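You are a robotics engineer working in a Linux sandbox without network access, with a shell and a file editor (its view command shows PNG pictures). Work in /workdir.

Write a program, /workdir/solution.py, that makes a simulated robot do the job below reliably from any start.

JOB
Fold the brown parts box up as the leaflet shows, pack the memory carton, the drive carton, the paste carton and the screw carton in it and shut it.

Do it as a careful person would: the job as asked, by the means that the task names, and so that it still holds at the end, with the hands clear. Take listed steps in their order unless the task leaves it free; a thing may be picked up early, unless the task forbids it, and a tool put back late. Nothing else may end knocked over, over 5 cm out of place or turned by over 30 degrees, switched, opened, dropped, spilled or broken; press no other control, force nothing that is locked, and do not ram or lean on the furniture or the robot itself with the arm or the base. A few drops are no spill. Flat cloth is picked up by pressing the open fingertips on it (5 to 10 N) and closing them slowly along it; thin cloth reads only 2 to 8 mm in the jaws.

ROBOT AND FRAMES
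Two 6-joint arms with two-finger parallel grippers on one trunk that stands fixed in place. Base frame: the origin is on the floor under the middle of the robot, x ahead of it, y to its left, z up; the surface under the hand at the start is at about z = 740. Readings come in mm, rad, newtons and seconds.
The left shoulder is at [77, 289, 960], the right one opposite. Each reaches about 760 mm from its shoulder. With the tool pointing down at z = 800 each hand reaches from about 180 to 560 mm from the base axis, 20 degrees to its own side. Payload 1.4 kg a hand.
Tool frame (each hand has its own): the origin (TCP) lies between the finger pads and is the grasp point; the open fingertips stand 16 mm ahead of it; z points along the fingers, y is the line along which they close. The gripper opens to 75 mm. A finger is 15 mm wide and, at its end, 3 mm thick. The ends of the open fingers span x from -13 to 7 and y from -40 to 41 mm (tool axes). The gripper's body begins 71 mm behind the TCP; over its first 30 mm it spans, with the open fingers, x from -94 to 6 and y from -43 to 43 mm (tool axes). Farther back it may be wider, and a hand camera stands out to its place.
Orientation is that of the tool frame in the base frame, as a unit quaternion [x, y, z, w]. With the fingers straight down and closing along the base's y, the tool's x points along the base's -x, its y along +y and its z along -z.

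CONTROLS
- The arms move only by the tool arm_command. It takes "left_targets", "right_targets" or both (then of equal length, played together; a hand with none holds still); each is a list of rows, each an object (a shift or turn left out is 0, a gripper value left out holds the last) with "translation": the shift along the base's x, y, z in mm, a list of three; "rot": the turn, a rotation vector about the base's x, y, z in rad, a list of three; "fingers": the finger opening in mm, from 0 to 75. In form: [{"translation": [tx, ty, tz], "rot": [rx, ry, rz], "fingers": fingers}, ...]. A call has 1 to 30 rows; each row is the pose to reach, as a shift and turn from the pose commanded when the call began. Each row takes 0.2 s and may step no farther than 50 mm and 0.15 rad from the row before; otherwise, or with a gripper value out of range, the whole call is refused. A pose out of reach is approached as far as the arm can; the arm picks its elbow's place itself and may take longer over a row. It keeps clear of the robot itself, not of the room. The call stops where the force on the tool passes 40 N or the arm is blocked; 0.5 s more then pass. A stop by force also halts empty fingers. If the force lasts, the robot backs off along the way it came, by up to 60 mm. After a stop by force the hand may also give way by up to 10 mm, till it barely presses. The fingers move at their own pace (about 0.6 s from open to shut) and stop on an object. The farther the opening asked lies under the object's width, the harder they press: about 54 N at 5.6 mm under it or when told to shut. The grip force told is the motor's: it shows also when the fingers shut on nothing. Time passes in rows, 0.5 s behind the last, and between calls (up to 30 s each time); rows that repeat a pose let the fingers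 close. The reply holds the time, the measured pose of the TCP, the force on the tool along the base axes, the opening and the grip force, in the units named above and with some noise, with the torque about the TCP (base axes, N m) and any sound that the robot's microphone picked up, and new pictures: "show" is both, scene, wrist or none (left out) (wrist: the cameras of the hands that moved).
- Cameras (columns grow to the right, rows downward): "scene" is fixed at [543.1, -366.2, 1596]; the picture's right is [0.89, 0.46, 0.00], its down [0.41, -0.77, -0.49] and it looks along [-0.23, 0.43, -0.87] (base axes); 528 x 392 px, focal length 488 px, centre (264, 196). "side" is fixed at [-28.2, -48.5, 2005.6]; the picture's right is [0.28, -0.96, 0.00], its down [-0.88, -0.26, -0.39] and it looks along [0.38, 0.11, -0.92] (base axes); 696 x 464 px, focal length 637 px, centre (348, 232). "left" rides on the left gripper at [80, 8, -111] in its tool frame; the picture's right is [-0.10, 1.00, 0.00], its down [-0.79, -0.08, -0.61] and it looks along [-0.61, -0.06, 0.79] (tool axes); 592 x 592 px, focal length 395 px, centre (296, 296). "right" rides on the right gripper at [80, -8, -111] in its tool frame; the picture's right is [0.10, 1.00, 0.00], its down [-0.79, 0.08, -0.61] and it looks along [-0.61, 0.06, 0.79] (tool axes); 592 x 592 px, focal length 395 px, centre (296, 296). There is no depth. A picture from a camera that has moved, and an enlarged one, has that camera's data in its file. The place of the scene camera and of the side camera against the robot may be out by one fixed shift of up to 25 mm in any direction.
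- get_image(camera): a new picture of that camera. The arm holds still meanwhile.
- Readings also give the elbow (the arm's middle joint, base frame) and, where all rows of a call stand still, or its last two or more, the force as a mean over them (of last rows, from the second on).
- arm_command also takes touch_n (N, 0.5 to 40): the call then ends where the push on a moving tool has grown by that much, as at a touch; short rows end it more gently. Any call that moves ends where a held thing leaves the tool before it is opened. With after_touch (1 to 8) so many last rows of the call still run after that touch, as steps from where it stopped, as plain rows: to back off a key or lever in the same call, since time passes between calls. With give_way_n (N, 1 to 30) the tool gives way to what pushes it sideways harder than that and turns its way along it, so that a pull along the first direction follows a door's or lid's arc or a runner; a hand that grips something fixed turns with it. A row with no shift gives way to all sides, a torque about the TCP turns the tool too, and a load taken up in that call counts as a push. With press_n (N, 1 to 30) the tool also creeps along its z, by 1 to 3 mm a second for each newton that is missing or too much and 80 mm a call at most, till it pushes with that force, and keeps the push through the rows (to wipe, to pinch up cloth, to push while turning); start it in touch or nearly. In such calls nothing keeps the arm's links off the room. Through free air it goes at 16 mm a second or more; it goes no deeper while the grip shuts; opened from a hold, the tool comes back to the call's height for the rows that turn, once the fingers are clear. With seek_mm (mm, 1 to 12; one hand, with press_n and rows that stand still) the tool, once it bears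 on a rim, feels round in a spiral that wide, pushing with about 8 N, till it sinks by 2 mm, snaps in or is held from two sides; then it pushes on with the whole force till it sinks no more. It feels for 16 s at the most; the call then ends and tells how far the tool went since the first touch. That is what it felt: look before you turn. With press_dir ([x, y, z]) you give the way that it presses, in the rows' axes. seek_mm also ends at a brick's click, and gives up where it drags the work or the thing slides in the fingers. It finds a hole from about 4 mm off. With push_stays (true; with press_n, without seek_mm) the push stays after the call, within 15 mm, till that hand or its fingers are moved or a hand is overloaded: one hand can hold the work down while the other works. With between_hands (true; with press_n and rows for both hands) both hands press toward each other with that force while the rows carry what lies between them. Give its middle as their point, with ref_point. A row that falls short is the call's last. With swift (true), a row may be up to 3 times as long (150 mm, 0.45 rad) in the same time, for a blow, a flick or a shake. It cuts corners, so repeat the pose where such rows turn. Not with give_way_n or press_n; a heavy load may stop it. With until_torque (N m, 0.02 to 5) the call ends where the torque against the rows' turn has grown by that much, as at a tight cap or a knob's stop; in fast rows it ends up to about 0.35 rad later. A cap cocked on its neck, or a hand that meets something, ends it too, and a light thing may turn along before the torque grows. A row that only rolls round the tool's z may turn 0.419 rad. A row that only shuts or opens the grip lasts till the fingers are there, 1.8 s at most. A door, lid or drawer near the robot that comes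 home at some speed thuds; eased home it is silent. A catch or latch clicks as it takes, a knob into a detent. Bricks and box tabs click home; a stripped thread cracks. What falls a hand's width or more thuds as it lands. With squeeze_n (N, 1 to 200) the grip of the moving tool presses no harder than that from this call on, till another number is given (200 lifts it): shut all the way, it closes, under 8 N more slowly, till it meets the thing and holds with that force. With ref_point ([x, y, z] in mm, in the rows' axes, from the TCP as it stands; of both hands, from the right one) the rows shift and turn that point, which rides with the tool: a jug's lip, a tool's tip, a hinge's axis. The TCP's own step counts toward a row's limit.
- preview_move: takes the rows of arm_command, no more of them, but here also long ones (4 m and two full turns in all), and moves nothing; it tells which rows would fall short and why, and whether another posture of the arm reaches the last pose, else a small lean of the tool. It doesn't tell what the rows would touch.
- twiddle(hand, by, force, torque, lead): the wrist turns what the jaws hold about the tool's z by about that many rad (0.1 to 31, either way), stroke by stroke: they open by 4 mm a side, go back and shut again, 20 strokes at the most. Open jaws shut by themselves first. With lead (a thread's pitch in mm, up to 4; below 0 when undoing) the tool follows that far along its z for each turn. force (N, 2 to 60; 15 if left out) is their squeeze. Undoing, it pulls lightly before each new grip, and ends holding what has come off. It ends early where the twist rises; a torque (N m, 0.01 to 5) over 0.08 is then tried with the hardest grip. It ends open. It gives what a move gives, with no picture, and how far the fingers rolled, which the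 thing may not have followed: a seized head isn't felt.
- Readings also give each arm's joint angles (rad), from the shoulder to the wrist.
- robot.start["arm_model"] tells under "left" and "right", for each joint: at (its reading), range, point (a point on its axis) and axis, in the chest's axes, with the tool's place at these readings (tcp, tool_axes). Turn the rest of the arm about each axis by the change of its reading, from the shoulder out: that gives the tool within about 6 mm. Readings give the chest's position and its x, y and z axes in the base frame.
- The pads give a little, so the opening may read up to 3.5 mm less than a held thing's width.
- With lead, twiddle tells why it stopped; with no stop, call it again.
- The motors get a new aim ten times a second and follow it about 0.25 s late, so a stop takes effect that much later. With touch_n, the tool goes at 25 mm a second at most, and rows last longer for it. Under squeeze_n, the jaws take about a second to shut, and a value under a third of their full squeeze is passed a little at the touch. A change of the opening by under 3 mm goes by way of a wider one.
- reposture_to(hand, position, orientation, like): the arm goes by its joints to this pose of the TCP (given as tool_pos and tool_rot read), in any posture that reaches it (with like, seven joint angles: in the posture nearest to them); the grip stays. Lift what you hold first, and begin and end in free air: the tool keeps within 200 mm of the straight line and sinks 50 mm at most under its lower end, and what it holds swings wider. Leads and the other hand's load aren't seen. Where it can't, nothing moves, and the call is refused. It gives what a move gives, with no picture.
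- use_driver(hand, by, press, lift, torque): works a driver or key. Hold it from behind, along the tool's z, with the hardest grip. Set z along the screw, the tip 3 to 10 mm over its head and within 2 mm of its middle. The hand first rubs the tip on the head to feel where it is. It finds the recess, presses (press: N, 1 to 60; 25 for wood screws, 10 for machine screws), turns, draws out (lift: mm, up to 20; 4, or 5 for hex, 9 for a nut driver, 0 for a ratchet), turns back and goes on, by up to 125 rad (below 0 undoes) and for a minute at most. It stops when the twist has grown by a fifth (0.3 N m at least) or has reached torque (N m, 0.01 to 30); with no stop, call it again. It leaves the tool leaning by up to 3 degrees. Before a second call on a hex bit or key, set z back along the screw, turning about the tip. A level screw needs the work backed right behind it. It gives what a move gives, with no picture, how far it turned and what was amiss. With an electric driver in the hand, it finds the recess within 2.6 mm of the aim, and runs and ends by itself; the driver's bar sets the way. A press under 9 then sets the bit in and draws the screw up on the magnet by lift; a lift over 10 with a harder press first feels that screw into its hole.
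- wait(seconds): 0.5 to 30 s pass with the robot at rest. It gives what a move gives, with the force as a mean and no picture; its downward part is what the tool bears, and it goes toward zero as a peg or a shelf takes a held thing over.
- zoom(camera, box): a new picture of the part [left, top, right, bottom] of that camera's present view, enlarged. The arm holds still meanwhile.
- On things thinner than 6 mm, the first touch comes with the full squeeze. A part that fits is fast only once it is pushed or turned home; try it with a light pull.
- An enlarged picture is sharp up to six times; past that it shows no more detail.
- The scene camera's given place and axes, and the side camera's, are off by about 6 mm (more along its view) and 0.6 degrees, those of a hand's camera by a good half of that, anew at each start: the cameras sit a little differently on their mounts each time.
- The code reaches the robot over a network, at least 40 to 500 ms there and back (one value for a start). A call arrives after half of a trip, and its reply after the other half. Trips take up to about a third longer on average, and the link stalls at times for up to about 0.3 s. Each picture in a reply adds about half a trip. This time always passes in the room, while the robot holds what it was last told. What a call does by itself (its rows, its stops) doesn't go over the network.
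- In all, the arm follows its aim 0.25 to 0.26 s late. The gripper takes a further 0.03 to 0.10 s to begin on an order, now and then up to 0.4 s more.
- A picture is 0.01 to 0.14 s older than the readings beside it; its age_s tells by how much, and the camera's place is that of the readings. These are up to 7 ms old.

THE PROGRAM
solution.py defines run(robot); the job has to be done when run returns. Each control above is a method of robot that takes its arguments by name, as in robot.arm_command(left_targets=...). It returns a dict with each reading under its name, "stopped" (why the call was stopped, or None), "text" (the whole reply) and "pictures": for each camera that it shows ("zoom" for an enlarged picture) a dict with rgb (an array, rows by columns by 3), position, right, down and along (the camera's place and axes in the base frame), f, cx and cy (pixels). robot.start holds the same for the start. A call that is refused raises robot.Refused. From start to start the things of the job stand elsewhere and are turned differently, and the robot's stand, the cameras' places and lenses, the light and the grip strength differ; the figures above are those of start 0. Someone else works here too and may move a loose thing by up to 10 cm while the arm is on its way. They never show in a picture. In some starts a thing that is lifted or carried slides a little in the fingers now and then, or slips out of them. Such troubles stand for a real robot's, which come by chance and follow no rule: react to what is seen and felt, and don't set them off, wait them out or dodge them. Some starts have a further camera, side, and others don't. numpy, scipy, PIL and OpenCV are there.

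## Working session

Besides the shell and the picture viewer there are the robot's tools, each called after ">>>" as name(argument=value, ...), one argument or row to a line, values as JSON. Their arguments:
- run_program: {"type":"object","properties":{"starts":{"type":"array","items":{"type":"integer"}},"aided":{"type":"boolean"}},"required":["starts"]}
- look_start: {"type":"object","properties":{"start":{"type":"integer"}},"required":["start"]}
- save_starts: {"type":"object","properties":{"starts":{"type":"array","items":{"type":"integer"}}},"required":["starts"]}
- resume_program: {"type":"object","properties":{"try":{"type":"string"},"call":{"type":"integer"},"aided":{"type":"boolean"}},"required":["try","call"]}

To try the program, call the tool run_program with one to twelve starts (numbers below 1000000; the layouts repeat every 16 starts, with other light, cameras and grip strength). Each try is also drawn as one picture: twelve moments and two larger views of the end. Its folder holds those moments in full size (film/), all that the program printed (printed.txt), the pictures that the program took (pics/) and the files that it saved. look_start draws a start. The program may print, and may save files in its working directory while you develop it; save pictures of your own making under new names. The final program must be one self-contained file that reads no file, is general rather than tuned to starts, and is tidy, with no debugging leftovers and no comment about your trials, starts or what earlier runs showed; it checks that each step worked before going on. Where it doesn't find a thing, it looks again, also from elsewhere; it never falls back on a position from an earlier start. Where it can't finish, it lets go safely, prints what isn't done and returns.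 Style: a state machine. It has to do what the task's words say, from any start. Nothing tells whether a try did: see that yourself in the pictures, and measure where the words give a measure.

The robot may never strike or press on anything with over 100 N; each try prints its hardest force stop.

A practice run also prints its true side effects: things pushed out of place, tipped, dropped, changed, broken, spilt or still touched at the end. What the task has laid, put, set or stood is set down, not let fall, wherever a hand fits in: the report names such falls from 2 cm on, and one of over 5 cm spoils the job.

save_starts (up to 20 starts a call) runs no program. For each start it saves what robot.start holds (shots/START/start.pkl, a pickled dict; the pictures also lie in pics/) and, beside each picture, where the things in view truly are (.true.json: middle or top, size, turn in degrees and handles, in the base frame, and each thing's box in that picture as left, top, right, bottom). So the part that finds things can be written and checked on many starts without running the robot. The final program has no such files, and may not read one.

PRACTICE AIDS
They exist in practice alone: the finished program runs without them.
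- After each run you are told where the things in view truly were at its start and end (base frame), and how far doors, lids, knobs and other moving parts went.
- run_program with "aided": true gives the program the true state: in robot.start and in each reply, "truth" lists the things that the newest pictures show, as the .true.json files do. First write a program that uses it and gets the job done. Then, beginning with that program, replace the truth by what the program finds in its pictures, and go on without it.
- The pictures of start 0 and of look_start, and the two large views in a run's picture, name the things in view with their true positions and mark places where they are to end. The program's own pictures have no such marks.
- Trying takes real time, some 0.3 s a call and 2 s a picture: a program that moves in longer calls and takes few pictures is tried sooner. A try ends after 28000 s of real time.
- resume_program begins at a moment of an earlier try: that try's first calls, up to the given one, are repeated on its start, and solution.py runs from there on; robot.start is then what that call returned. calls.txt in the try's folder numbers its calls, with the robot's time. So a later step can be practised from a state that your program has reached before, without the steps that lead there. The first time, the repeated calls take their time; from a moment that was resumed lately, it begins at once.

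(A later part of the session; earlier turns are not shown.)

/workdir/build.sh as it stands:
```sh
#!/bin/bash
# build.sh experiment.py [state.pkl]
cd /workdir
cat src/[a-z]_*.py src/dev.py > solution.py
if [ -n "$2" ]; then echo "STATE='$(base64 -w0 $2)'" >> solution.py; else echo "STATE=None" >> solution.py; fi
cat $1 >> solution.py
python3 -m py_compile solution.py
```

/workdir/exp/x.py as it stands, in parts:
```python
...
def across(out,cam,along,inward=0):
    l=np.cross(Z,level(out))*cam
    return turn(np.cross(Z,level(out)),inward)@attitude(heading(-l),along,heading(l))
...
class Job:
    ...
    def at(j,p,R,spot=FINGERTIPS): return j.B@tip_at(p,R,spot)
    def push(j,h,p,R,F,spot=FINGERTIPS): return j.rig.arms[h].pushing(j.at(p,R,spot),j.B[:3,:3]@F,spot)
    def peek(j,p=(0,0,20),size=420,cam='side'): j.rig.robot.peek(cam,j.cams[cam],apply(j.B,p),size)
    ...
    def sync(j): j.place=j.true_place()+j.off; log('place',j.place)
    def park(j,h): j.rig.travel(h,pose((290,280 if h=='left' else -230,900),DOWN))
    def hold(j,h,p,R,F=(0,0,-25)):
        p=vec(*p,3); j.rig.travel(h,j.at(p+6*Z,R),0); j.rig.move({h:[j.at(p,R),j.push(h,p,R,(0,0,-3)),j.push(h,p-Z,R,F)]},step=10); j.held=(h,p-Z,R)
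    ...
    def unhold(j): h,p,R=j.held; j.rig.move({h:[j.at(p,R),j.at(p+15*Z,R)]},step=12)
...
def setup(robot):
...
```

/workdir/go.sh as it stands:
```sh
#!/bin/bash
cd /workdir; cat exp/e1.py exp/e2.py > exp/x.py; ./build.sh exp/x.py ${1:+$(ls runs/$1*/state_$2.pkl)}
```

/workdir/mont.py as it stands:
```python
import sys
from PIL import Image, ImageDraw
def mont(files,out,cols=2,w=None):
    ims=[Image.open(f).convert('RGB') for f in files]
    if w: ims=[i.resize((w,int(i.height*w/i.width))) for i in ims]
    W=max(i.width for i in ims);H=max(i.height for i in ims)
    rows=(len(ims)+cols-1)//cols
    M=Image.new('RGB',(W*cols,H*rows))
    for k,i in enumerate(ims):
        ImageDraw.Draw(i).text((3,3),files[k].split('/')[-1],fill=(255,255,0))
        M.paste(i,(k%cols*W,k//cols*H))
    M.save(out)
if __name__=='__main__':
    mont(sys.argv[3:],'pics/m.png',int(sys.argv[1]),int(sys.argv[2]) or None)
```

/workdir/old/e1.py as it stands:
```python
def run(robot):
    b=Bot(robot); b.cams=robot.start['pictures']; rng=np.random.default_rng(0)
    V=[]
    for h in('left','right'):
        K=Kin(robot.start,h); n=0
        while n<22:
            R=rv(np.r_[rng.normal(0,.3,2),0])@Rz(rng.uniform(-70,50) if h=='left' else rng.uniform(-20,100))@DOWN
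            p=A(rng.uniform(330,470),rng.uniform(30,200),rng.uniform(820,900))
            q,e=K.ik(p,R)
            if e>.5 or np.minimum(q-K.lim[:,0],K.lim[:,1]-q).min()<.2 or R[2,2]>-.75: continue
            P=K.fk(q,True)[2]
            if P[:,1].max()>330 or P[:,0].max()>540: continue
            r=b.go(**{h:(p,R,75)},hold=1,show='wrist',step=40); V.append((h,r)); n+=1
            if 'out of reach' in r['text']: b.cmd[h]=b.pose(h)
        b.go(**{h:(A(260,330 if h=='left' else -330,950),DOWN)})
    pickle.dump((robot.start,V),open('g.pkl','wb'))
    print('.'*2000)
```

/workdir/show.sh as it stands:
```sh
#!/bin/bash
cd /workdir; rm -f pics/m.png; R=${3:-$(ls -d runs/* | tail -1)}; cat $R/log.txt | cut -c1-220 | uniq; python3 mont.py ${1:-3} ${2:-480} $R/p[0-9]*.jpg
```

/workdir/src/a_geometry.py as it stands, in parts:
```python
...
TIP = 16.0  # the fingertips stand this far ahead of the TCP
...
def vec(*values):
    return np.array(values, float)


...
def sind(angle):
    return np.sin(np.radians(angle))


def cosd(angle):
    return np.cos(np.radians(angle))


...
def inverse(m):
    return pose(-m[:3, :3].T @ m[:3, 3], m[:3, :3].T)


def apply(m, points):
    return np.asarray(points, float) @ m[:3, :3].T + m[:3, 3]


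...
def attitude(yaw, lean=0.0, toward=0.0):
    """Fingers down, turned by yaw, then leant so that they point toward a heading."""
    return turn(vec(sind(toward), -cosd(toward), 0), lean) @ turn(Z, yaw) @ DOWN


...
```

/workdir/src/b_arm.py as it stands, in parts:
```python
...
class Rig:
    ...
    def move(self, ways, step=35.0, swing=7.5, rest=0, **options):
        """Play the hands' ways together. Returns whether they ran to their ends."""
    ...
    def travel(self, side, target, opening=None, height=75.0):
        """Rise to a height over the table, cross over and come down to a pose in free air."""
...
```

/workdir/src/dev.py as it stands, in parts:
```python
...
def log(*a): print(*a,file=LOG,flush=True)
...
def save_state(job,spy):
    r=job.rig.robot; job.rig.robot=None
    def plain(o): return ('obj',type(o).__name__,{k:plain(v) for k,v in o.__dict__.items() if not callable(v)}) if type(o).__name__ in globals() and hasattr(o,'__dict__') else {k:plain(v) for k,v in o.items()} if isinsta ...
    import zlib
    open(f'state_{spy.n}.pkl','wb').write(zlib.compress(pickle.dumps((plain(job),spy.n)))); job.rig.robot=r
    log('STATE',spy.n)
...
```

View /workdir/start0/pics/000_scene.png

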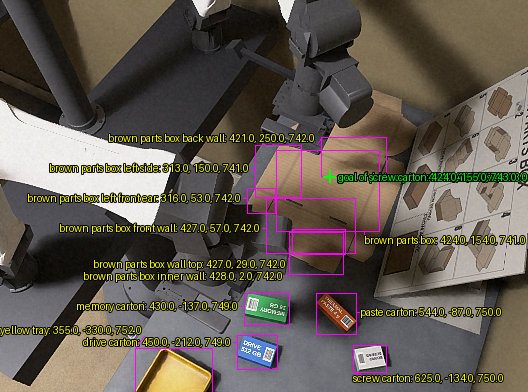

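```bash
cd /workdir && ls runs; grep -l -E "(LS|RS)=1[2-9][0-9]" runs/*/log.txt runs/*/printed.txt 2>/dev/null; for f in $(grep -l -E "(LS|RS)=1[2-9][0-9]" runs/*/log.txt); do echo == $f; grep -B5 -A3 -E "(LS|RS)=1[2-9][0-9]" $f | cut -c1-190 | head -24; done
```

```text
002_start0
003_start0
004_start4
005_start4
006_start14
006_start2
007_start4
008_start4
009_start4
010_start4
011_start4
012_start4
013_start4
014_start4
015_start4
016_start4
017_start4
018_start4
019_start4
020_start4
021_start4
022_start3
023_start12
023_start3
023_start4
024_start3
024_start4
025_start3
026_start3
027_start3
028_start3
029_start3
030_start3
031_start3
032_start3
033_start3
034_start3
035_start3
036_start3
runs/020_start4/log.txt
runs/025_start3/log.txt
runs/026_start3/log.txt
== runs/020_start4/log.txt
  #52 116s l tip[-78.5 -30.5  29.2] lag[-8.3  4.2 -5.2] F[-6  1  1] g0.0
  #53 T LS=105 FW=0 WT=-0 LF=-0 IW=-0 RF=0 RS=0 LB=0 BW=0 RB=0 ([442.0, 166.0, 741.0], 4.0, 0)
  #54 118s l tip[-106.2  -34.9   32.7] lag[-0.9  0.2 -2.2] F[ 1 -1 -1] g0.0
  #55 T FW=0 LS=64 WT=-0 LF=-0 IW=-0 RF=0 RS=0 LB=0 BW=0 RB=0 ([442.0, 166.0, 741.0], 4.0, 0)
  #56 121s l tip[-58.  -31.4  22.2] lag[-4.5  3.2  0.9] F[-9 -1  9] g0.0
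  #57 T LS=140 FW=0 WT=-0 LF=-10 IW=-0 RF=0 RS=0 LB=-10 BW=0 RB=0 ([442.0, 166.0, 741.0], 4.0, 0)
  #58 124s l tip[-85.7 -34.1  36. ] lag[-1.3  0.9 -3. ] F[ 1 -2 -2] g0.0
  #59 T FW=0 LS=93 WT=-0 LF=-1 IW=-0 RF=0 RS=0 LB=-1 BW=0 RB=0 ([442.0, 166.0, 741.0], 4.0, 0)
  #60 127s l tip[-144.1  -35.    14.3] lag[ 0.6  0.1 -0.5] F[0 3 3] g0.0
== runs/025_start3/log.txt
 #70 110s l tip(-107.8,47.2,1.9) lag(-31,-5,-3) F(-13,2,7) g45.8
 #71 112s l tip(-101.7,47.3,28.2) lag(-19,3,-8) F(-5,1,-4) g45.8
 #72 T LS=30 RF=1 FW=1 BW=-1 (447,146,742,-1,1)
 #73 115s l tip(-36.4,37.1,27.8) lag(-6,-18,39) F(-2,1,5) g45.3
   !#73 stopped in row 16 (left hand): the force on the tool passed its limit at 46 N (the readings are from after the stop); the commanded pose is now the measured one
 #74 T LS=127 LF=-9 RF=1 LB=-6 (458,142,741,-2,0)
 #75 118s l tip(-73.5,49.2,53.3) lag(3,5,-10) F(-1,-0,-2) g45.1
 #76 T LS=73 LF=-9 RF=1 LB=-7 FW=1 (472,138,742,-11,0)
 #77 124s l tip(123.2,46.6,8.5) lag(4,4,-3) F(4,1,6) g45.1
== runs/026_start3/log.txt
 #69 105s r tip(-9.8,-56.7,-5.5) lag(22,44,44) F(7,3,22) g0.0
 #70 108s l tip(-120.0,43.2,11.7) lag(-1,-0,0) F(0,1,2) g45.1
 #71 111s l tip(-110.0,46.1,2.3) lag(-33,-6,-3) F(-14,2,10) g45.6
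 #72 114s l tip(-40.7,44.5,40.0) lag(-16,-4,-1) F(-5,-0,1) g45.4
 #73 T LS=126 (446,147,741,-1,0)
 #74 116s l tip(-85.2,42.9,58.9) lag(0,-0,0) F(2,-0,-3) g45.1
 #75 T LS=63 (446,147,741,-1,0)
 #76 118s r tip(-4.0,-58.9,-5.2) lag(-5,38,43) F(-2,-1,25) g0.0
```

```bash
cd /workdir && cat > exp/e2.py <<'EOF'
def run(robot):
    j,spy=setup(robot); rig=j.rig; spy.quiet=True
    j.hold('right',(30,-50),attitude(20,45,90),(-2,0,-26))
    h='left'; a=rig.arms[h]; o=-X
    def ang():
        spy.quiet=False; j.peek((-70,0,20),260,'side'); spy.quiet=True
    R=across(180,1,30,0); w=0; spot=(5*np.sign(-(R@X)[2].round(2)),0,TIP); c=vec(-86.7,30,1.5)
    def arc(t,f=0):
        rad=o*cosd(t)+Z*sind(t); tan=-o*sind(t)+Z*cosd(t); return j.push(h,c+38*rad-3*tan,R,tan*f if t<125 else -Z*f+X*3,spot)
    rig.travel(h,arc(40),w)
    for top,f in ((135,5),(145,10),(155,15),(160,22),(165,30)):
        rig.move({h:[arc(60),arc(80,1),arc(100,2),arc(120,3)]},step=14)
        spy.quiet=False; rig.move({h:[arc(135,4),arc(top,f)]},step=10); ang()
        rig.move({h:[arc(135,0),arc(120),arc(100,0),arc(80),arc(50)]},step=14); ang()
EOF
ls runs/026_start3/; ./go.sh 026 88
```

```text
calls.txt
film
film.png
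log.txt
p073.jpg
p075.jpg
p080.jpg
p082.jpg
p086.jpg
p087.jpg
pics
printed.txt
solution.py
state_88.pkl
```

>>> resume_program(
  try="026_start3",
  call=88,
  aided=true,
)

```text
start 3: the program ran to its end; ended at 182 s after 28 calls; force stops 0; side effects: parcel is still touched; picture: runs/037_start3/film.png
truly, at the start (base frame, mm): brown parts box middle [459.0, 149.0, 741.0], turned -1.0 degrees; memory carton middle [562.0, -151.0, 749.0], turned 95.0 degrees; brown parts box inside top [459.0, 151.0, 743.0], turned -1.0 degrees; drive carton middle [674.0, -203.0, 749.0], turned 27.0 degrees; paste carton middle [597.0, -272.0, 750.0], turned 3.0 degrees; screw carton middle [416.0, -141.0, 750.0], turned 48.0 degrees; yellow tray middle [455.0, -330.0, 752.0], turned -90.0 degrees; brown parts box left side middle [347.0, 151.0, 741.0], turned to -0.0 degrees (shut 90.0, open 0.0); brown parts box left front ear middle [346.0, 53.0, 741.0], turned to -0.0 degrees (shut 90.0, open 0.0); thumb screw middle [433.0, -440.0, 789.0], turned -90.0 degrees; brown parts box left back ear middle [349.0, 247.0, 741.0], turned to 0.0 degrees (shut 90.0, open 0.0); brown parts box front wall middle [457.0, 53.0, 741.0], turned to -0.0 degrees (shut 90.0, open 0.0); thumb screw middle [517.0, -440.0, 789.0], turned -90.0 degrees; brown parts box inner wall middle [457.0, -2.0, 741.0], turned to 0.0 degrees (shut 90.0, open 0.0); brown parts box wall top middle [457.0, 25.0, 741.0], turned to -0.0 degrees (shut 90.0, open 0.0); cracked fan middle [565.0, -335.0, 747.0], turned -82.0 degrees
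truly, at the end (base frame, mm): brown parts box middle [445.0, 148.0, 741.0], turned 0.0 degrees; memory carton middle [562.0, -151.0, 749.0], turned 95.0 degrees; brown parts box inside top [445.0, 150.0, 743.0], turned 0.0 degrees; drive carton middle [674.0, -203.0, 749.0], turned 27.0 degrees; paste carton middle [597.0, -272.0, 750.0], turned 3.0 degrees; screw carton middle [416.0, -141.0, 750.0], turned 48.0 degrees; brown parts box left side middle [355.0, 149.0, 766.0], turned to 82.2 degrees (shut 90.0, open 0.0); brown parts box front wall middle [445.0, 52.0, 742.0], turned to 0.3 degrees (shut 90.0, open 0.0); brown parts box wall top middle [444.0, 24.0, 742.0], turned to 0.1 degrees (shut 90.0, open 0.0); brown parts box left back ear middle [356.0, 245.0, 766.0], turned to -1.2 degrees (shut 90.0, open 0.0); brown parts box right front ear middle [556.0, 50.0, 742.0], turned to 0.5 degrees (shut 90.0, open 0.0); brown parts box inner wall middle [444.0, -3.0, 742.0], turned to -0.0 degrees (shut 90.0, open 0.0); brown parts box right side middle [556.0, 147.0, 742.0], turned to 0.1 degrees (shut 90.0, open 0.0); brown parts box left front ear middle [354.0, 51.0, 766.0], turned to -2.3 degrees (shut 90.0, open 0.0); brown parts box back wall middle [446.0, 244.0, 742.0], turned to 0.0 degrees (shut 90.0, open 0.0); brown parts box left lid wing middle [346.0, 339.0, 742.0], turned to 0.0 degrees (shut 90.0, open 0.0)
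truly, parts that move: brown parts box left side turns from 90 (shut) to 0 (open) degrees: -0 at the start, -0 to 141.9 on the way, 82.2 at the end; brown parts box left front ear turns from 90 (shut) to 0 (open) degrees: -0 at the start, -15.5 to -0 on the way, -2.3 at the end; brown parts box left back ear turns from 90 (shut) to 0 (open) degrees: 0 at the start, -11.6 to 0.1 on the way, -1.2 at the end; brown parts box front wall turns from 90 (shut) to 0 (open) degrees: -0 at the start, -0 to 0.5 on the way, 0.3 at the end; brown parts box inner wall turns from 90 (shut) to 0 (open) degrees: 0 at the start, 0 to 0 on the way, -0 at the end; brown parts box wall top turns from 90 (shut) to 0 (open) degrees: -0 at the start, -0 to 0.1 on the way, 0.1 at the end; brown parts box left lid wing turns from 90 (shut) to 0 (open) degrees: 0 at the start, 0 to 0 on the way, 0 at the end; brown parts box back wall turns from 90 (shut) to 0 (open) degrees: -0 at the start, -0 to 0.2 on the way, 0 at the end
```

```bash
cd /workdir && ./show.sh 4 400
```

```text
 #93 154s l tip(-60.2,26.7,31.4) lag(-9,-5,4) F(-3,0,4) g0.0
 #94 T LS=135 (445,148,741,0,0)
 #96 T LS=61 (445,148,741,0,0)
 #98 160s l tip(-62.3,27.2,25.5) lag(-14,-11,10) F(-8,0,9) g0.0
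 #99 T LS=138 LF=-7 LB=-7 (445,148,741,0,0)
 #101 T LS=61 (445,148,741,0,0)
 #103 165s l tip(-67.0,27.2,19.1) lag(-21,-17,16) F(-8,-2,12) g0.0
 #104 T LS=140 LF=-12 LB=-12 (445,148,741,0,0)
 #106 T LS=61 (445,148,741,0,0)
 #108 172s l tip(-70.8,30.6,14.3) lag(-24,-23,23) F(-9,-2,22) g0.0
 #109 T LS=141 LF=-14 LB=-11 (445,148,741,0,0)
 #111 T LS=81 (445,148,741,0,0)
 #113 179s l tip(-73.4,33.4,10.2) lag(-25,-32,31) F(-8,-0,34) g0.0
 #114 T LS=142 LF=-16 LB=-10 (445,148,741,0,0)
 #116 T LS=82 LF=-2 (445,148,741,0,0)
```

View /workdir/pics/m.png

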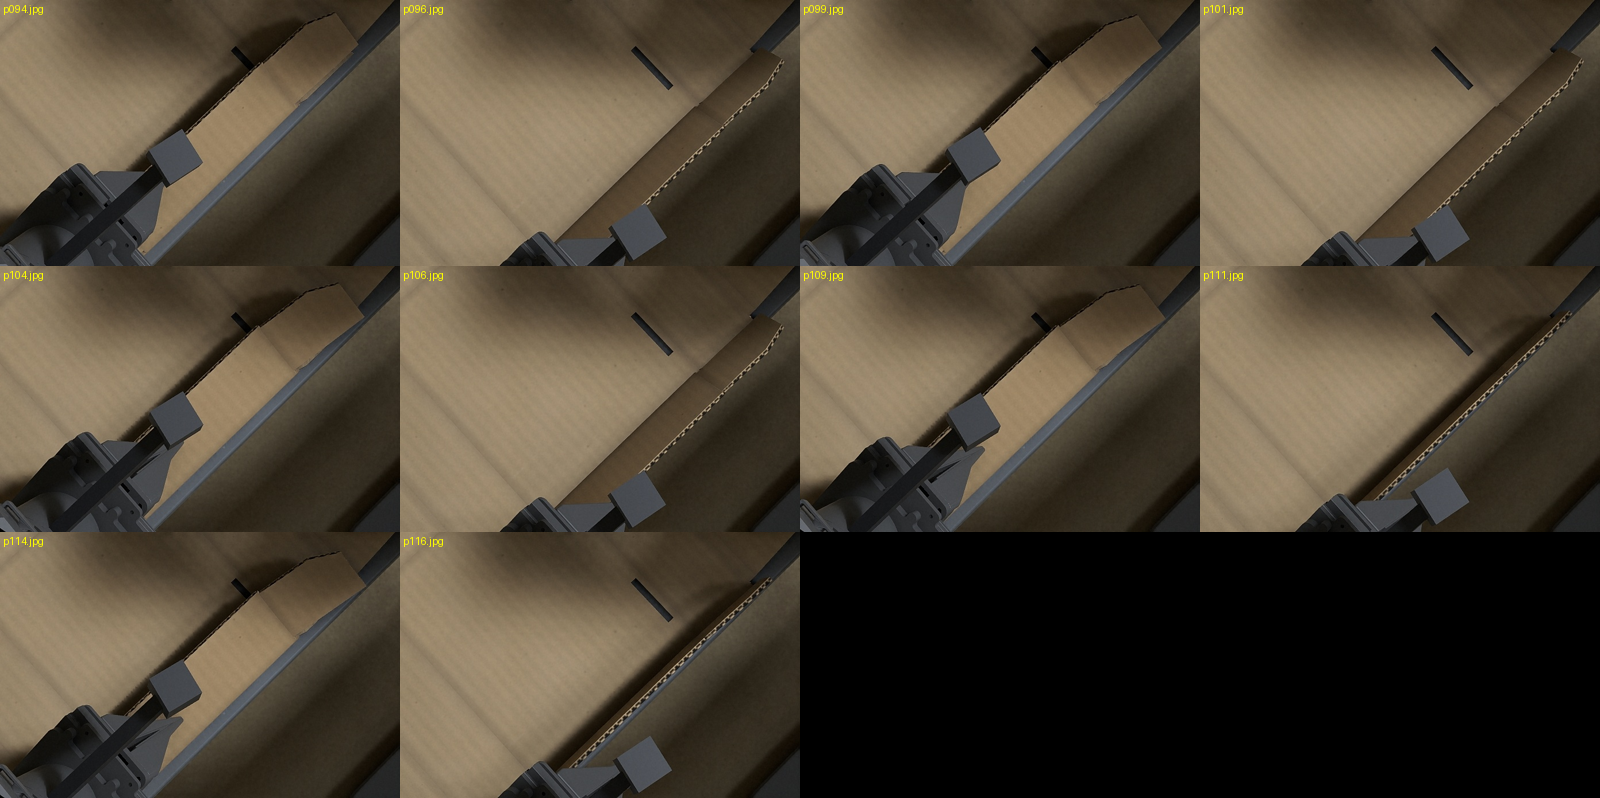

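```bash
cd /workdir && cut -c1-200 runs/037_start3/calls.txt | tail -30; cat runs/036_start3/log.txt; sed -n 1,200p runs/020_start4/log.txt | cut -c1-150 | tail -40
```

```text
87 140.6 s zoom
88 140.7 s get_image
89 144.6 s arm_command
90 147.1 s arm_command
91 150.9 s arm_command
92 152.9 s arm_command
93 154.1 s arm_command
94 154.1 s zoom
95 156.1 s arm_command
96 156.2 s zoom
97 158.2 s arm_command
98 159.5 s arm_command
99 159.6 s zoom
100 161.8 s arm_command
101 161.8 s zoom
102 163.8 s arm_command
103 165.4 s arm_command
104 165.4 s zoom
105 167.8 s arm_command
106 167.9 s zoom
107 169.9 s arm_command
108 171.8 s arm_command
109 171.9 s zoom
110 174.5 s arm_command
111 174.5 s zoom
112 176.5 s arm_command
113 178.9 s arm_command
114 179.0 s zoom
115 181.8 s arm_command
116 181.8 s zoom
118 2.5 0 116.0 (-8.7,-2.0,0.0) rest 63.4
118 2.5 0 115.9 (-8.3,-1.2,0.6) rest 63.6
118 2.5 0 116.5 (-7.8,-1.5,0.9) rest 63.8
118 2.5 5 (116.0, 116.1) (-7.9,-1.6,0.9) rest 64.4
118 2.5 30 (116.0, 116.4) (-8.2,-1.9,0.8) rest 64.8
118 2.5 30 (114.2, 115.6) (-9.0,-2.2,1.8) rest 64.8
64.7
  #39 94s l tip[-150.1   -0.6    1. ] lag[-0.  -0.6  1.1] F[1 0 2] g0.0
  #40 97s r tip[ 19.2 -51.8   4.7] lag[-0.6 -1.6 -0.2] F[-6 -4  2] g0.0
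  #41 100s r tip[ 18.7 -56.   -1.5] lag[21.1 29.1 29.4] F[-2 -1 15] g0.0
  #42 102s l tip[-134.8  -32.6   -0.4] lag[-2.9  2.2  0. ] F[-3  2  2] g0.0
  #43 T FW=0 LS=9 WT=-0 LF=-0 IW=-0 RF=0 RS=0 LB=0 BW=-0 RB=0 ([440.0, 166.0, 741.0], 4.0, 0)
  #44 105s l tip[-123.3  -32.1   22.5] lag[-11.9   2.7  -7.4] F[-4 -1 -5] g0.0
  #45 T FW=0 LS=39 WT=-0 LF=-0 IW=-0 RF=0 RS=0 LB=0 BW=-0 RB=0 ([440.0, 166.0, 741.0], 4.0, 0)
  #46 107s l tip[-129.1  -35.     0.1] lag[-1.2  0.1 -0.8] F[ 0 -2  3] g0.0
  #47 T FW=0 LS=17 WT=-0 LF=-0 IW=-0 RF=0 RS=0 LB=0 BW=-0 RB=0 ([440.0, 166.0, 741.0], 4.0, 0)
  #48 110s l tip[-99.1 -33.   32.4] lag[-7.6  1.8 -5.5] F[-8  2  2] g0.0
  #49 T FW=0 LS=71 WT=-0 LF=-0 IW=-0 RF=0 RS=0 LB=0 BW=-0 RB=0 ([442.0, 166.0, 741.0], 4.0, 0)
  #50 113s l tip[-122.3  -34.4   21.1] lag[-1.   0.7  0. ] F[1 1 2] g0.0
  #51 T FW=0 LS=40 WT=-0 LF=-0 IW=-0 RF=0 RS=0 LB=0 BW=-0 RB=0 ([442.0, 166.0, 741.0], 4.0, 0)
  #52 116s l tip[-78.5 -30.5  29.2] lag[-8.3  4.2 -5.2] F[-6  1  1] g0.0
  #53 T LS=105 FW=0 WT=-0 LF=-0 IW=-0 RF=0 RS=0 LB=0 BW=0 RB=0 ([442.0, 166.0, 741.0], 4.0, 0)
  #54 118s l tip[-106.2  -34.9   32.7] lag[-0.9  0.2 -2.2] F[ 1 -1 -1] g0.0
  #55 T FW=0 LS=64 WT=-0 LF=-0 IW=-0 RF=0 RS=0 LB=0 BW=0 RB=0 ([442.0, 166.0, 741.0], 4.0, 0)
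  #56 121s l tip[-58.  -31.4  22.2] lag[-4.5  3.2  0.9] F[-9 -1  9] g0.0
  #57 T LS=140 FW=0 WT=-0 LF=-10 IW=-0 RF=0 RS=0 LB=-10 BW=0 RB=0 ([442.0, 166.0, 741.0], 4.0, 0)
  #58 124s l tip[-85.7 -34.1  36. ] lag[-1.3  0.9 -3. ] F[ 1 -2 -2] g0.0
  #59 T FW=0 LS=93 WT=-0 LF=-1 IW=-0 RF=0 RS=0 LB=-1 BW=0 RB=0 ([442.0, 166.0, 741.0], 4.0, 0)
  #60 127s l tip[-144.1  -35.    14.3] lag[ 0.6  0.1 -0.5] F[0 3 3] g0.0
  #61 T FW=0 WT=-0 LS=73 LF=-1 IW=-0 RF=0 RS=0 LB=-1 BW=0 RB=0 ([442.0, 166.0, 741.0], 4.0, 0)
  #63 T FW=0 WT=-0 LS=73 LF=-1 IW=-0 RF=0 RS=0 LB=-1 BW=0 RB=0 ([442.0, 166.0, 741.0], 4.0, 0)
```

```bash
cd /workdir && cat > exp/e2.py <<'EOF'
def run(robot):
    j,spy=setup(robot); rig=j.rig; spy.quiet=True; log(j.place,j.off); j.sync()
    j.hold('right',(30,-50),attitude(20,45,90),(-2,0,-26))
    h='left'; a=rig.arms[h]; o=-X
    def ang():
        spy.quiet=False; j.peek((-70,0,20),260,'side'); spy.quiet=True
    R=across(180,1,30,0); w=0; spot=(5*np.sign(-(R@X)[2].round(2)),0,TIP); c=vec(-86.7,30,1.5)
    def arc(t,f=0,r=38,fx=3):
        rad=o*cosd(t)+Z*sind(t); tan=-o*sind(t)+Z*cosd(t); return j.push(h,c+r*rad-3*tan,R,tan*f if t<125 else -Z*f+X*fx*(f>0),spot)
    rig.travel(h,arc(20,0,60),w)
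    for top,f,r,fx in ((140,8,38,7),(142,18,38,16),(142,8,20,7),(142,16,20,12),(142,25,20,12),(142,25,12,12)):
        rig.move({h:[arc(50),arc(80,1),arc(100,2,r),arc(120,3,r)]},step=14)
        spy.quiet=False; rig.move({h:[arc(135,4,r),arc(top,f,r,fx)]},step=10); ang()
        spy.quiet=False; rig.move({h:[arc(135,0,r),arc(120,0,r),arc(100,0),arc(80),arc(50),arc(20,0,60)]},step=14); ang()
EOF
./go.sh 026 88
```

```text
(no output)
```

>>> resume_program(
  try="026_start3",
  call=88,
  aided=true,
)

```text
start 3: the program ran to its end; ended at 194 s after 34 calls; force stops 0; side effects: parcel is still touched; picture: runs/038_start3/film.png
truly, at the start (base frame, mm): brown parts box middle [459.0, 149.0, 741.0], turned -1.0 degrees; memory carton middle [562.0, -151.0, 749.0], turned 95.0 degrees; brown parts box inside top [459.0, 151.0, 743.0], turned -1.0 degrees; drive carton middle [674.0, -203.0, 749.0], turned 27.0 degrees; paste carton middle [597.0, -272.0, 750.0], turned 3.0 degrees; screw carton middle [416.0, -141.0, 750.0], turned 48.0 degrees; yellow tray middle [455.0, -330.0, 752.0], turned -90.0 degrees; brown parts box left side middle [347.0, 151.0, 741.0], turned to -0.0 degrees (shut 90.0, open 0.0); brown parts box left front ear middle [346.0, 53.0, 741.0], turned to -0.0 degrees (shut 90.0, open 0.0); thumb screw middle [433.0, -440.0, 789.0], turned -90.0 degrees; brown parts box left back ear middle [349.0, 247.0, 741.0], turned to 0.0 degrees (shut 90.0, open 0.0); brown parts box front wall middle [457.0, 53.0, 741.0], turned to -0.0 degrees (shut 90.0, open 0.0); thumb screw middle [517.0, -440.0, 789.0], turned -90.0 degrees; brown parts box inner wall middle [457.0, -2.0, 741.0], turned to 0.0 degrees (shut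 90.0, open 0.0); brown parts box wall top middle [457.0, 25.0, 741.0], turned to -0.0 degrees (shut 90.0, open 0.0); cracked fan middle [565.0, -335.0, 747.0], turned -82.0 degrees
truly, at the end (base frame, mm): brown parts box middle [454.0, 148.0, 741.0], turned -6.0 degrees; memory carton middle [562.0, -151.0, 749.0], turned 95.0 degrees; brown parts box inside top [454.0, 150.0, 743.0], turned -6.0 degrees; drive carton middle [674.0, -203.0, 749.0], turned 27.0 degrees; paste carton middle [597.0, -272.0, 750.0], turned 3.0 degrees; screw carton middle [416.0, -141.0, 750.0], turned 48.0 degrees; brown parts box front wall middle [445.0, 52.0, 742.0], turned to 0.6 degrees (shut 90.0, open 0.0); brown parts box wall top middle [442.0, 24.0, 742.0], turned to 0.1 degrees (shut 90.0, open 0.0); brown parts box left side middle [364.0, 157.0, 766.0], turned to 80.9 degrees (shut 90.0, open 0.0); brown parts box right front ear middle [555.0, 40.0, 742.0], turned to 0.6 degrees (shut 90.0, open 0.0); brown parts box inner wall middle [439.0, -3.0, 742.0], turned to -0.0 degrees (shut 90.0, open 0.0); brown parts box left back ear middle [374.0, 252.0, 766.0], turned to 0.8 degrees (shut 90.0, open 0.0); brown parts box right side middle [565.0, 137.0, 742.0], turned to 0.1 degrees (shut 90.0, open 0.0); brown parts box left front ear middle [349.0, 61.0, 765.0], turned to -12.1 degrees (shut 90.0, open 0.0); brown parts box back wall middle [464.0, 244.0, 741.0], turned to -0.0 degrees (shut 90.0, open 0.0); brown parts box right back ear middle [574.0, 232.0, 742.0], turned to 0.2 degrees (shut 90.0, open 0.0)
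truly, parts that move: brown parts box left side turns from 90 (shut) to 0 (open) degrees: -0 at the start, -0 to 146.9 on the way, 80.9 at the end; brown parts box left front ear turns from 90 (shut) to 0 (open) degrees: -0 at the start, -27.2 to -0 on the way, -12.1 at the end; brown parts box left back ear turns from 90 (shut) to 0 (open) degrees: 0 at the start, -27.1 to 7.3 on the way, 0.8 at the end; brown parts box front wall turns from 90 (shut) to 0 (open) degrees: -0 at the start, -0 to 0.7 on the way, 0.6 at the end; brown parts box inner wall turns from 90 (shut) to 0 (open) degrees: 0 at the start, 0 to 0 on the way, -0 at the end; brown parts box wall top turns from 90 (shut) to 0 (open) degrees: -0 at the start, -0 to 0.1 on the way, 0.1 at the end; brown parts box left lid wing turns from 90 (shut) to 0 (open) degrees: 0 at the start, 0 to 0.1 on the way, 0.1 at the end; brown parts box back wall turns from 90 (shut) to 0 (open) degrees: -0 at the start, -1.3 to 0.1 on the way, -0 at the end
```

```bash
cd /workdir && ./show.sh 4 400
```

```text
[442.9 148.2   0.1] [-2.1  0.2  0.1]
place [442.9 148.2   0.1]
 #94 154s l tip(-57.0,27.8,29.3) lag(-24,-8,5) F(-8,-2,6) g0.0
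 #95 T LS=139 LF=-8 LB=-8 (445,148,741,0,0)
 #96 157s l tip(-143.7,24.7,22.1) lag(0,-1,0) F(2,0,-2) g0.0
 #97 T LS=56 (445,148,741,0,0)
 #99 162s l tip(-43.3,30.9,26.6) lag(-48,-18,6) F(-16,-1,12) g0.0
 #100 T LS=147 LF=-27 LB=-27 (450,148,741,-3,0)
 #101 165s l tip(-143.7,24.7,22.9) lag(1,-1,1) F(2,1,-3) g0.0
 #102 T LS=81 LF=-12 LB=-12 (451,148,741,-3,0)
 #104 169s l tip(-62.7,28.0,17.2) lag(-17,-8,5) F(-3,2,7) g0.0
 #105 T LS=141 LF=-16 LB=-15 (451,148,741,-3,0)
 #106 172s l tip(-144.2,25.4,21.3) lag(-0,-0,-0) F(3,1,-1) g0.0
 #107 T LS=81 LF=-12 (451,148,741,-3,0)
 #109 176s l tip(-63.2,30.1,14.9) lag(-37,-16,8) F(-12,-1,12) g0.0
 #110 T LS=141 LF=-16 LB=-13 (451,148,741,-3,0)
 #111 179s l tip(-144.1,26.3,21.5) lag(0,1,-0) F(2,1,-3) g0.0
 #112 T LS=81 LF=-12 (451,148,741,-3,0)
 #114 183s l tip(-67.4,34.0,10.1) lag(-40,-25,15) F(-15,0,17) g0.0
 #115 T LS=140 LF=-15 LB=-11 (451,148,741,-4,0)
 #116 186s l tip(-144.3,27.6,20.6) lag(-0,2,-1) F(3,1,-2) g0.0
 #117 T LS=81 LF=-12 (451,148,741,-4,0)
 #119 190s l tip(-74.3,40.1,0.1) lag(-41,-19,9) F(-15,-0,16) g0.0
 #120 T LS=105 LF=-12 LB=7 (454,148,742,-6,0)
 #121 194s l tip(-144.5,27.8,20.8) lag(-0,2,-1) F(3,0,-3) g0.0
 #122 T LS=81 LF=-12 (454,148,741,-6,0)
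```

```bash
cd /workdir
cat > exp/e2.py <<'EOF'
def run(robot):
    j,spy=setup(robot); rig=j.rig; spy.quiet=True
    j.hold('right',(30,-50),attitude(20,45,90),(-2,0,-26))
    h='left'; a=rig.arms[h]; o=-X
    def ang(u=-70):
        spy.quiet=False; j.peek((u,0,20),260,'side'); spy.quiet=True
    R=across(180,1,30,5.5); w=55; s=np.sign((R@Y)@o); spot=(5*np.sign(-(R@X)[2].round(2)),s*w/2,TIP); c=vec(-86.7,40,1.5)
    def arc(t,f=0,r=38):
        rad=o*cosd(t)+Z*sind(t); tan=-o*sind(t)+Z*cosd(t); return j.push(h,c+r*rad-1.5*tan,R,tan*f,spot)
    rig.travel(h,arc(40,0,60),w)
    for top,f,wait in ((140,10,0),(140,10,2),(140,10,8),(143,15,0),(143,15,5)):
        rig.move({h:[arc(60),arc(80,1),arc(100,2),arc(120,3),arc(135,4),arc(top,f)]},step=14); ang()
        if wait: spy.wait(seconds=wait)
        rig.move({h:[arc(135,2),arc(120),arc(100),arc(80),arc(50,0,60)]},step=14); log(top,f,wait); ang()
    j.park('left'); j.unhold(); j.park('right'); j.sync(); save_state(j,spy)
    j.hold('right',(-30,-50),attitude(20,45,90),(4,0,-26))
    o=X; R=across(0,1,-30,5.5); s=np.sign((R@Y)@o); spot=(5*np.sign(-(R@X)[2].round(2)),s*w/2,TIP); c=vec(86.7,45,1.5); p=c+o*48.8-1.5*Z
    for k,(up,wait) in enumerate(((10,5),(16,5),(22,5))):
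        j.rig.travel(h,j.at(p+5*o+8*Z,R,spot),w,height=75 if k==0 else 30)
        j.rig.move({h:[j.at(p+5*o,R,spot),j.push(h,p+5*o-3*Z,R,-5*Z,spot)]},step=6)
        dz=np.clip(apply(inverse(j.B)@a.actual,spot)[2],-3,3)*Z
        j.rig.move({h:[j.push(h,p+dz,R,-6*Z-5*o,spot)]},step=10)
        spy.quiet=False
        j.rig.move({h:[j.push(h,p+dz+5*Z,R,-6*o,spot),j.push(h,p+dz+up*Z,R,-7*o,spot)]},step=2.5); ang(100)
        spy.wait(seconds=wait); ang(100)
        j.rig.move({h:[j.at(p+up*Z+10*o,R,spot)]},step=10); ang(100)
EOF
./go.sh 026 88
```

```text
(no output)
```

>>> resume_program(
  try="026_start3",
  call=88,
  aided=true,
)

```text
start 3: the program ran to its end; ended at 255 s after 59 calls; force stops 0; side effects: parcel is still touched; picture: runs/039_start3/film.png
truly, at the start (base frame, mm): brown parts box middle [459.0, 149.0, 741.0], turned -1.0 degrees; memory carton middle [562.0, -151.0, 749.0], turned 95.0 degrees; brown parts box inside top [459.0, 151.0, 743.0], turned -1.0 degrees; drive carton middle [674.0, -203.0, 749.0], turned 27.0 degrees; paste carton middle [597.0, -272.0, 750.0], turned 3.0 degrees; screw carton middle [416.0, -141.0, 750.0], turned 48.0 degrees; yellow tray middle [455.0, -330.0, 752.0], turned -90.0 degrees; brown parts box left side middle [347.0, 151.0, 741.0], turned to -0.0 degrees (shut 90.0, open 0.0); brown parts box left front ear middle [346.0, 53.0, 741.0], turned to -0.0 degrees (shut 90.0, open 0.0); thumb screw middle [433.0, -440.0, 789.0], turned -90.0 degrees; brown parts box left back ear middle [349.0, 247.0, 741.0], turned to 0.0 degrees (shut 90.0, open 0.0); brown parts box front wall middle [457.0, 53.0, 741.0], turned to -0.0 degrees (shut 90.0, open 0.0); thumb screw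 middle [517.0, -440.0, 789.0], turned -90.0 degrees; brown parts box inner wall middle [457.0, -2.0, 741.0], turned to 0.0 degrees (shut 90.0, open 0.0); brown parts box wall top middle [457.0, 25.0, 741.0], turned to -0.0 degrees (shut 90.0, open 0.0); cracked fan middle [565.0, -335.0, 747.0], turned -82.0 degrees
truly, at the end (base frame, mm): brown parts box middle [442.0, 151.0, 741.0], turned 3.0 degrees; memory carton middle [562.0, -151.0, 749.0], turned 95.0 degrees; brown parts box inside top [442.0, 152.0, 743.0], turned 3.0 degrees; drive carton middle [674.0, -203.0, 749.0], turned 27.0 degrees; paste carton middle [597.0, -272.0, 750.0], turned 3.0 degrees; screw carton middle [416.0, -141.0, 750.0], turned 48.0 degrees; brown parts box front wall middle [446.0, 55.0, 742.0], turned to 0.2 degrees (shut 90.0, open 0.0); brown parts box right side middle [553.0, 156.0, 741.0], turned to -0.0 degrees (shut 90.0, open 0.0); brown parts box wall top middle [447.0, 27.0, 742.0], turned to 0.1 degrees (shut 90.0, open 0.0); brown parts box left front ear middle [353.0, 50.0, 766.0], turned to -10.7 degrees (shut 90.0, open 0.0); brown parts box right back ear middle [548.0, 251.0, 742.0], turned to 0.1 degrees (shut 90.0, open 0.0); brown parts box left side middle [354.0, 147.0, 766.0], turned to 86.2 degrees (shut 90.0, open 0.0); brown parts box inner wall middle [449.0, -1.0, 742.0], turned to -0.0 degrees (shut 90.0, open 0.0); brown parts box right front ear middle [557.0, 58.0, 742.0], turned to 0.5 degrees (shut 90.0, open 0.0); brown parts box back wall middle [438.0, 247.0, 742.0], turned to 0.0 degrees (shut 90.0, open 0.0); brown parts box right lid wing middle [534.0, 345.0, 742.0], turned to 0.0 degrees (shut 90.0, open 0.0)
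truly, parts that move: brown parts box left side turns from 90 (shut) to 0 (open) degrees: -0 at the start, -0 to 145.4 on the way, 86.2 at the end; brown parts box left front ear turns from 90 (shut) to 0 (open) degrees: -0 at the start, -25.5 to -0 on the way, -10.7 at the end; brown parts box left back ear turns from 90 (shut) to 0 (open) degrees: 0 at the start, -25.5 to 0.1 on the way, -10.8 at the end; brown parts box front wall turns from 90 (shut) to 0 (open) degrees: -0 at the start, -0 to 0.5 on the way, 0.2 at the end; brown parts box inner wall turns from 90 (shut) to 0 (open) degrees: 0 at the start, 0 to 0 on the way, -0 at the end; brown parts box wall top turns from 90 (shut) to 0 (open) degrees: -0 at the start, -0 to 0.1 on the way, 0.1 at the end; brown parts box left lid wing turns from 90 (shut) to 0 (open) degrees: 0 at the start, 0 to 0 on the way, -0 at the end; brown parts box back wall turns from 90 (shut) to 0 (open) degrees: -0 at the start, -0.1 to -0 on the way, 0 at the end
```

```bash
cd /workdir && ./show.sh 4 400
```

```text
 #93 T LS=139 LF=-8 LB=-8 (445,148,741,0,0)
140 10 0
 #95 T LS=72 (445,148,741,0,0)
 #97 T LS=140 LF=-9 LB=-9 (445,148,741,0,0)
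140 10 2
 #100 T LS=80 (445,148,741,0,0)
 #102 T LS=139 LF=-8 LB=-8 (445,148,741,0,0)
140 10 8
 #105 T LS=83 (446,148,741,-1,0)
 #107 T LS=143 LF=-16 LB=-16 (446,148,741,-1,0)
143 15 0
 #109 T LS=84 LF=-5 LB=-5 (446,148,741,-1,0)
 #111 T LS=144 LF=-19 LB=-19 (446,148,741,-1,0)
143 15 5
 #114 T LS=86 LF=-11 LB=-11 (446,148,741,-1,0)
place [443.9 149.2  -0.5]
STATE 118
 #124 219s l tip(103.3,43.0,13.2) lag(32,-0,-3) F(12,0,-2) g55.8
 #125 T LS=86 RS=6 LF=-11 (445,149,741,0,0)
 #127 T LS=86 RS=6 LF=-11 (445,149,741,0,0)
 #129 T LS=86 LF=-11 (445,149,741,0,0)
 #133 233s l tip(100.1,44.6,18.4) lag(29,1,-4) F(9,-0,-2) g55.7
 #134 T LS=86 RS=13 LF=-11 (443,150,742,1,0)
 #136 T LS=86 RS=13 LF=-11 (443,150,742,2,0)
 #138 T LS=86 LF=-11 (443,150,741,2,0)
 #142 248s l tip(69.9,44.1,25.7) lag(0,1,-3) F(-2,0,-1) g55.2
 #143 T LS=86 LF=-11 (442,151,741,3,0)
 #145 T LS=86 LF=-11 (442,151,741,3,0)
 #147 T LS=86 LF=-11 (442,151,741,3,0)
```

```bash
cd /workdir
grep -l squeeze_n runs/*/solution.py; for r in 018_start4 019_start4; do awk '/^def run/,0' runs/$r/solution.py | cut -c1-200; tail -22 runs/$r/log.txt | cut -c1-140; done
```

```text
runs/018_start4/solution.py
runs/019_start4/solution.py
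runs/020_start4/solution.py
def run(robot):
    j,spy=setup(robot); rig=j.rig; B=on_table(*j.place); L=rig.arms['left']; RA=rig.arms['right']
    T=lambda p,R,spot=(0,0,TIP):B@tip_at(p,R,spot)
    for sg in (-1,1):
      try:
        peek=lambda:spy.peek('side',j.side,apply(B,(sg*110,0,10)),200)
        A=attitude(-90,2.5,0 if sg<0 else 180); w=58
        c=sg*110.5
        rig.move({'left':[(T((c,0,90),A),w),T((c,0,6),A)]},squeeze_n=200)
        rig.move({'left':[T((c,0,-5),A)]},step=3,rest=1); z0=apply(inverse(B)@L.actual,(0,0,TIP))[2]
        G=T((c,0,z0),A); spot=apply(inverse(G)@B,(sg*84,0,z0))
        P=lambda a:L.pushing(B@about((sg*84,0,z0),turn(-sg*Y,a))@inverse(B)@G,(0,0,-14),spot)
        rig.move({'left':[P(0)]},step=5)
        rig.move({'left':[0]},squeeze_n=8,rest=2); peek()
        for a in (5,15,30,45):
            rig.move({'left':[P(b) for b in (a-10,a-5,a) if b>0]},step=10,swing=4); peek()
      except Trouble as e: log(e)
      rig.move({'left':[(L.actual,72)]},rest=2); rig.move({'left':[L.actual@pose((0,0,-40))]}); peek()
  #25 48s l tip[-110.7   -0.7    6.3] lag[-0.2 -0.6  0.2] F[0 1 2] g58.0
  #26 50s l tip[-110.5   -0.2   -2.6] lag[ 0.  -0.1  2.4] F[0 0 6] g57.8
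  #27 51s l tip[-111.4   -0.    -3.5] lag[3.1 7.5 5. ] F[-2 -1 15] g57.8
  #28 58s l tip[-110.1    0.    -3.8] lag[4.3 7.6 4.6] F[-4  0 15] g53.5
  #29 T LS=0 LB=0 LF=0 FW=0 BW=0 WT=-0 IW=-0 LW=0 LID=-0 ([431.0, 163.0, 741.0], 3.0, 0)
  #30 59s l tip[-109.6   -0.2   -1.4] lag[-0.5  8.9  5.4] F[-4  1 14] g53.4
  #31 T LS=5 LB=0 LF=0 FW=0 BW=0 WT=-0 IW=-0 LW=0 LID=-0 ([431.0, 163.0, 741.0], 3.0, 0)
  #32 60s l tip[-108.7   -0.7    3.5] lag[-10.8  11.    9.6] F[-6  1 16] g52.9
  #33 T LS=17 LB=0 LF=0 FW=0 BW=0 WT=-0 IW=-0 LW=0 LID=-0 ([431.0, 163.0, 741.0], 3.0, 0)
  #34 64s l tip[-89.5  -5.6  -0.6] lag[-8.7  9.9  9.2] F[ 4 -1  7] g0.0
  #35 T LS=4 LF=0 LB=0 FW=0 BW=0 WT=-0 IW=-0 RS=-0 LW=0 LID=-0 ([425.0, 160.0, 741.0], 2.0, 0)
  #36 66s l tip[-87.3  -5.3  -0.4] lag[-18.   10.8  20. ] F[-6  2  8] g0.0
  #37 T LS=4 LF=-0 LB=0 FW=0 BW=0 WT=-0 IW=-0 RS=-0 LW=0 LID=-0 ([425.0, 159.0, 741.0], 2.0, 0)
def run(robot):
    j,spy=setup(robot); rig=j.rig; B=on_table(*j.place); L=rig.arms['left']; RA=rig.arms['right']
    T=lambda p,R,spot=(0,0,TIP):B@tip_at(p,R,spot)
    for sg,top in ((1,55),(-1,32)):
      try:
        peek=lambda:spy.peek('side',j.side,apply(B,(sg*110,0,10)),260)
        A=attitude(-90,3.5,0 if sg<0 else 180); w=58
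        c=sg*110.5
        rig.move({'left':[(T((c,0,90),A),w),T((c,0,6),A)]},squeeze_n=200)
        rig.move({'left':[T((c,0,-5),A)]},step=3,rest=1); z0=apply(inverse(B)@L.actual,(0,0,TIP))[2]
        G=T((c,0,z0),A); spot=apply(inverse(G)@B,(sg*84,0,z0))
        P=lambda a,f=22:L.pushing(B@about((sg*84,0,z0),turn(-sg*Y,a))@inverse(B)@G,(0,0,-f),spot)
        rig.move({'left':[P(0)]},step=5)
        rig.move({'left':[42]},squeeze_n=14); peek()
        rig.move({'left':[P(b) for b in np.linspace(0,top,9)[1:]]},step=30,swing=8); peek()
        rig.move({'left':[P(top,3)]});
        rig.move({'left':[74]},rest=2); peek(); rig.move({'left':[P(top,0)@pose((0,0,-10)),pose((0,0,60))@P(top-15,0)]}); peek()
      except Trouble as e: log(e)
    spy.wait(seconds=25); spy.peek('side',j.side,apply(B,(0,0,10)),400)
    save_state(j,spy)
the left hand can't reach [545. 175. 846.]
  #25 48s l tip[-110.7   -0.3    6.2] lag[-0.3 -0.3  0.2] F[-1  1  2] g58.0
  #26 50s l tip[-110.6   -0.    -2.8] lag[-0.1 -0.   2.2] F[0 0 9] g57.8
  #27 52s l tip[-113.3   -0.2   -4.5] lag[ 5.1 11.2  7.5] F[ 3 -1 24] g57.7
  #28 57s l tip[-113.2   -0.7   -4.3] lag[ 5.2 10.7  7.6] F[ 0 -1 24] g52.6
  #29 T LS=0 LB=0 LF=0 FW=0 BW=0 WT=-0 IW=-0 LW=0 LID=-0 ([430.0, 163.0, 741.0], 3.0, 0)
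  #30 61s l tip[-107.5   -3.1    9.4] lag[-41.2  19.5  32. ] F[-4  2 19] g45.1
  #31 T LS=9 LB=0 LF=-0 FW=0 BW=0 WT=-0 IW=-0 LW=0 RS=-0 ([432.0, 162.0, 742.0], 3.0, 0)
  #32 62s l tip[-107.9   -0.2   10.8] lag[-6.4  2.8  4.8] F[ 1 -2  4] g41.9
  #33 64s l tip[-117.9   -0.3   18.6] lag[-15.    1.9  13.3] F[ 0 -3  8] g73.3
  #34 T LS=9 LB=0 LF=-0 FW=0 BW=0 WT=-0 IW=-0 LW=0 LID=-0 ([433.0, 163.0, 741.0], 3.0, 0)
  #35 65s l tip[-107.7    3.2   63.5] lag[ 1.5  3.1 -1.4] F[ 4 -2  0] g73.9
  #36 T LS=9 LB=0 LF=-0 BW=0 FW=0 WT=-0 LW=0 IW=-0 LID=-0 ([440.0, 165.0, 741.0], 4.0, 0)
  #38 T LS=9 LB=0 LF=-0 BW=0 FW=0 WT=-0 LW=0 IW=-0 LID=-0 ([440.0, 165.0, 741.0], 4.0, 0)
STATE 38
```

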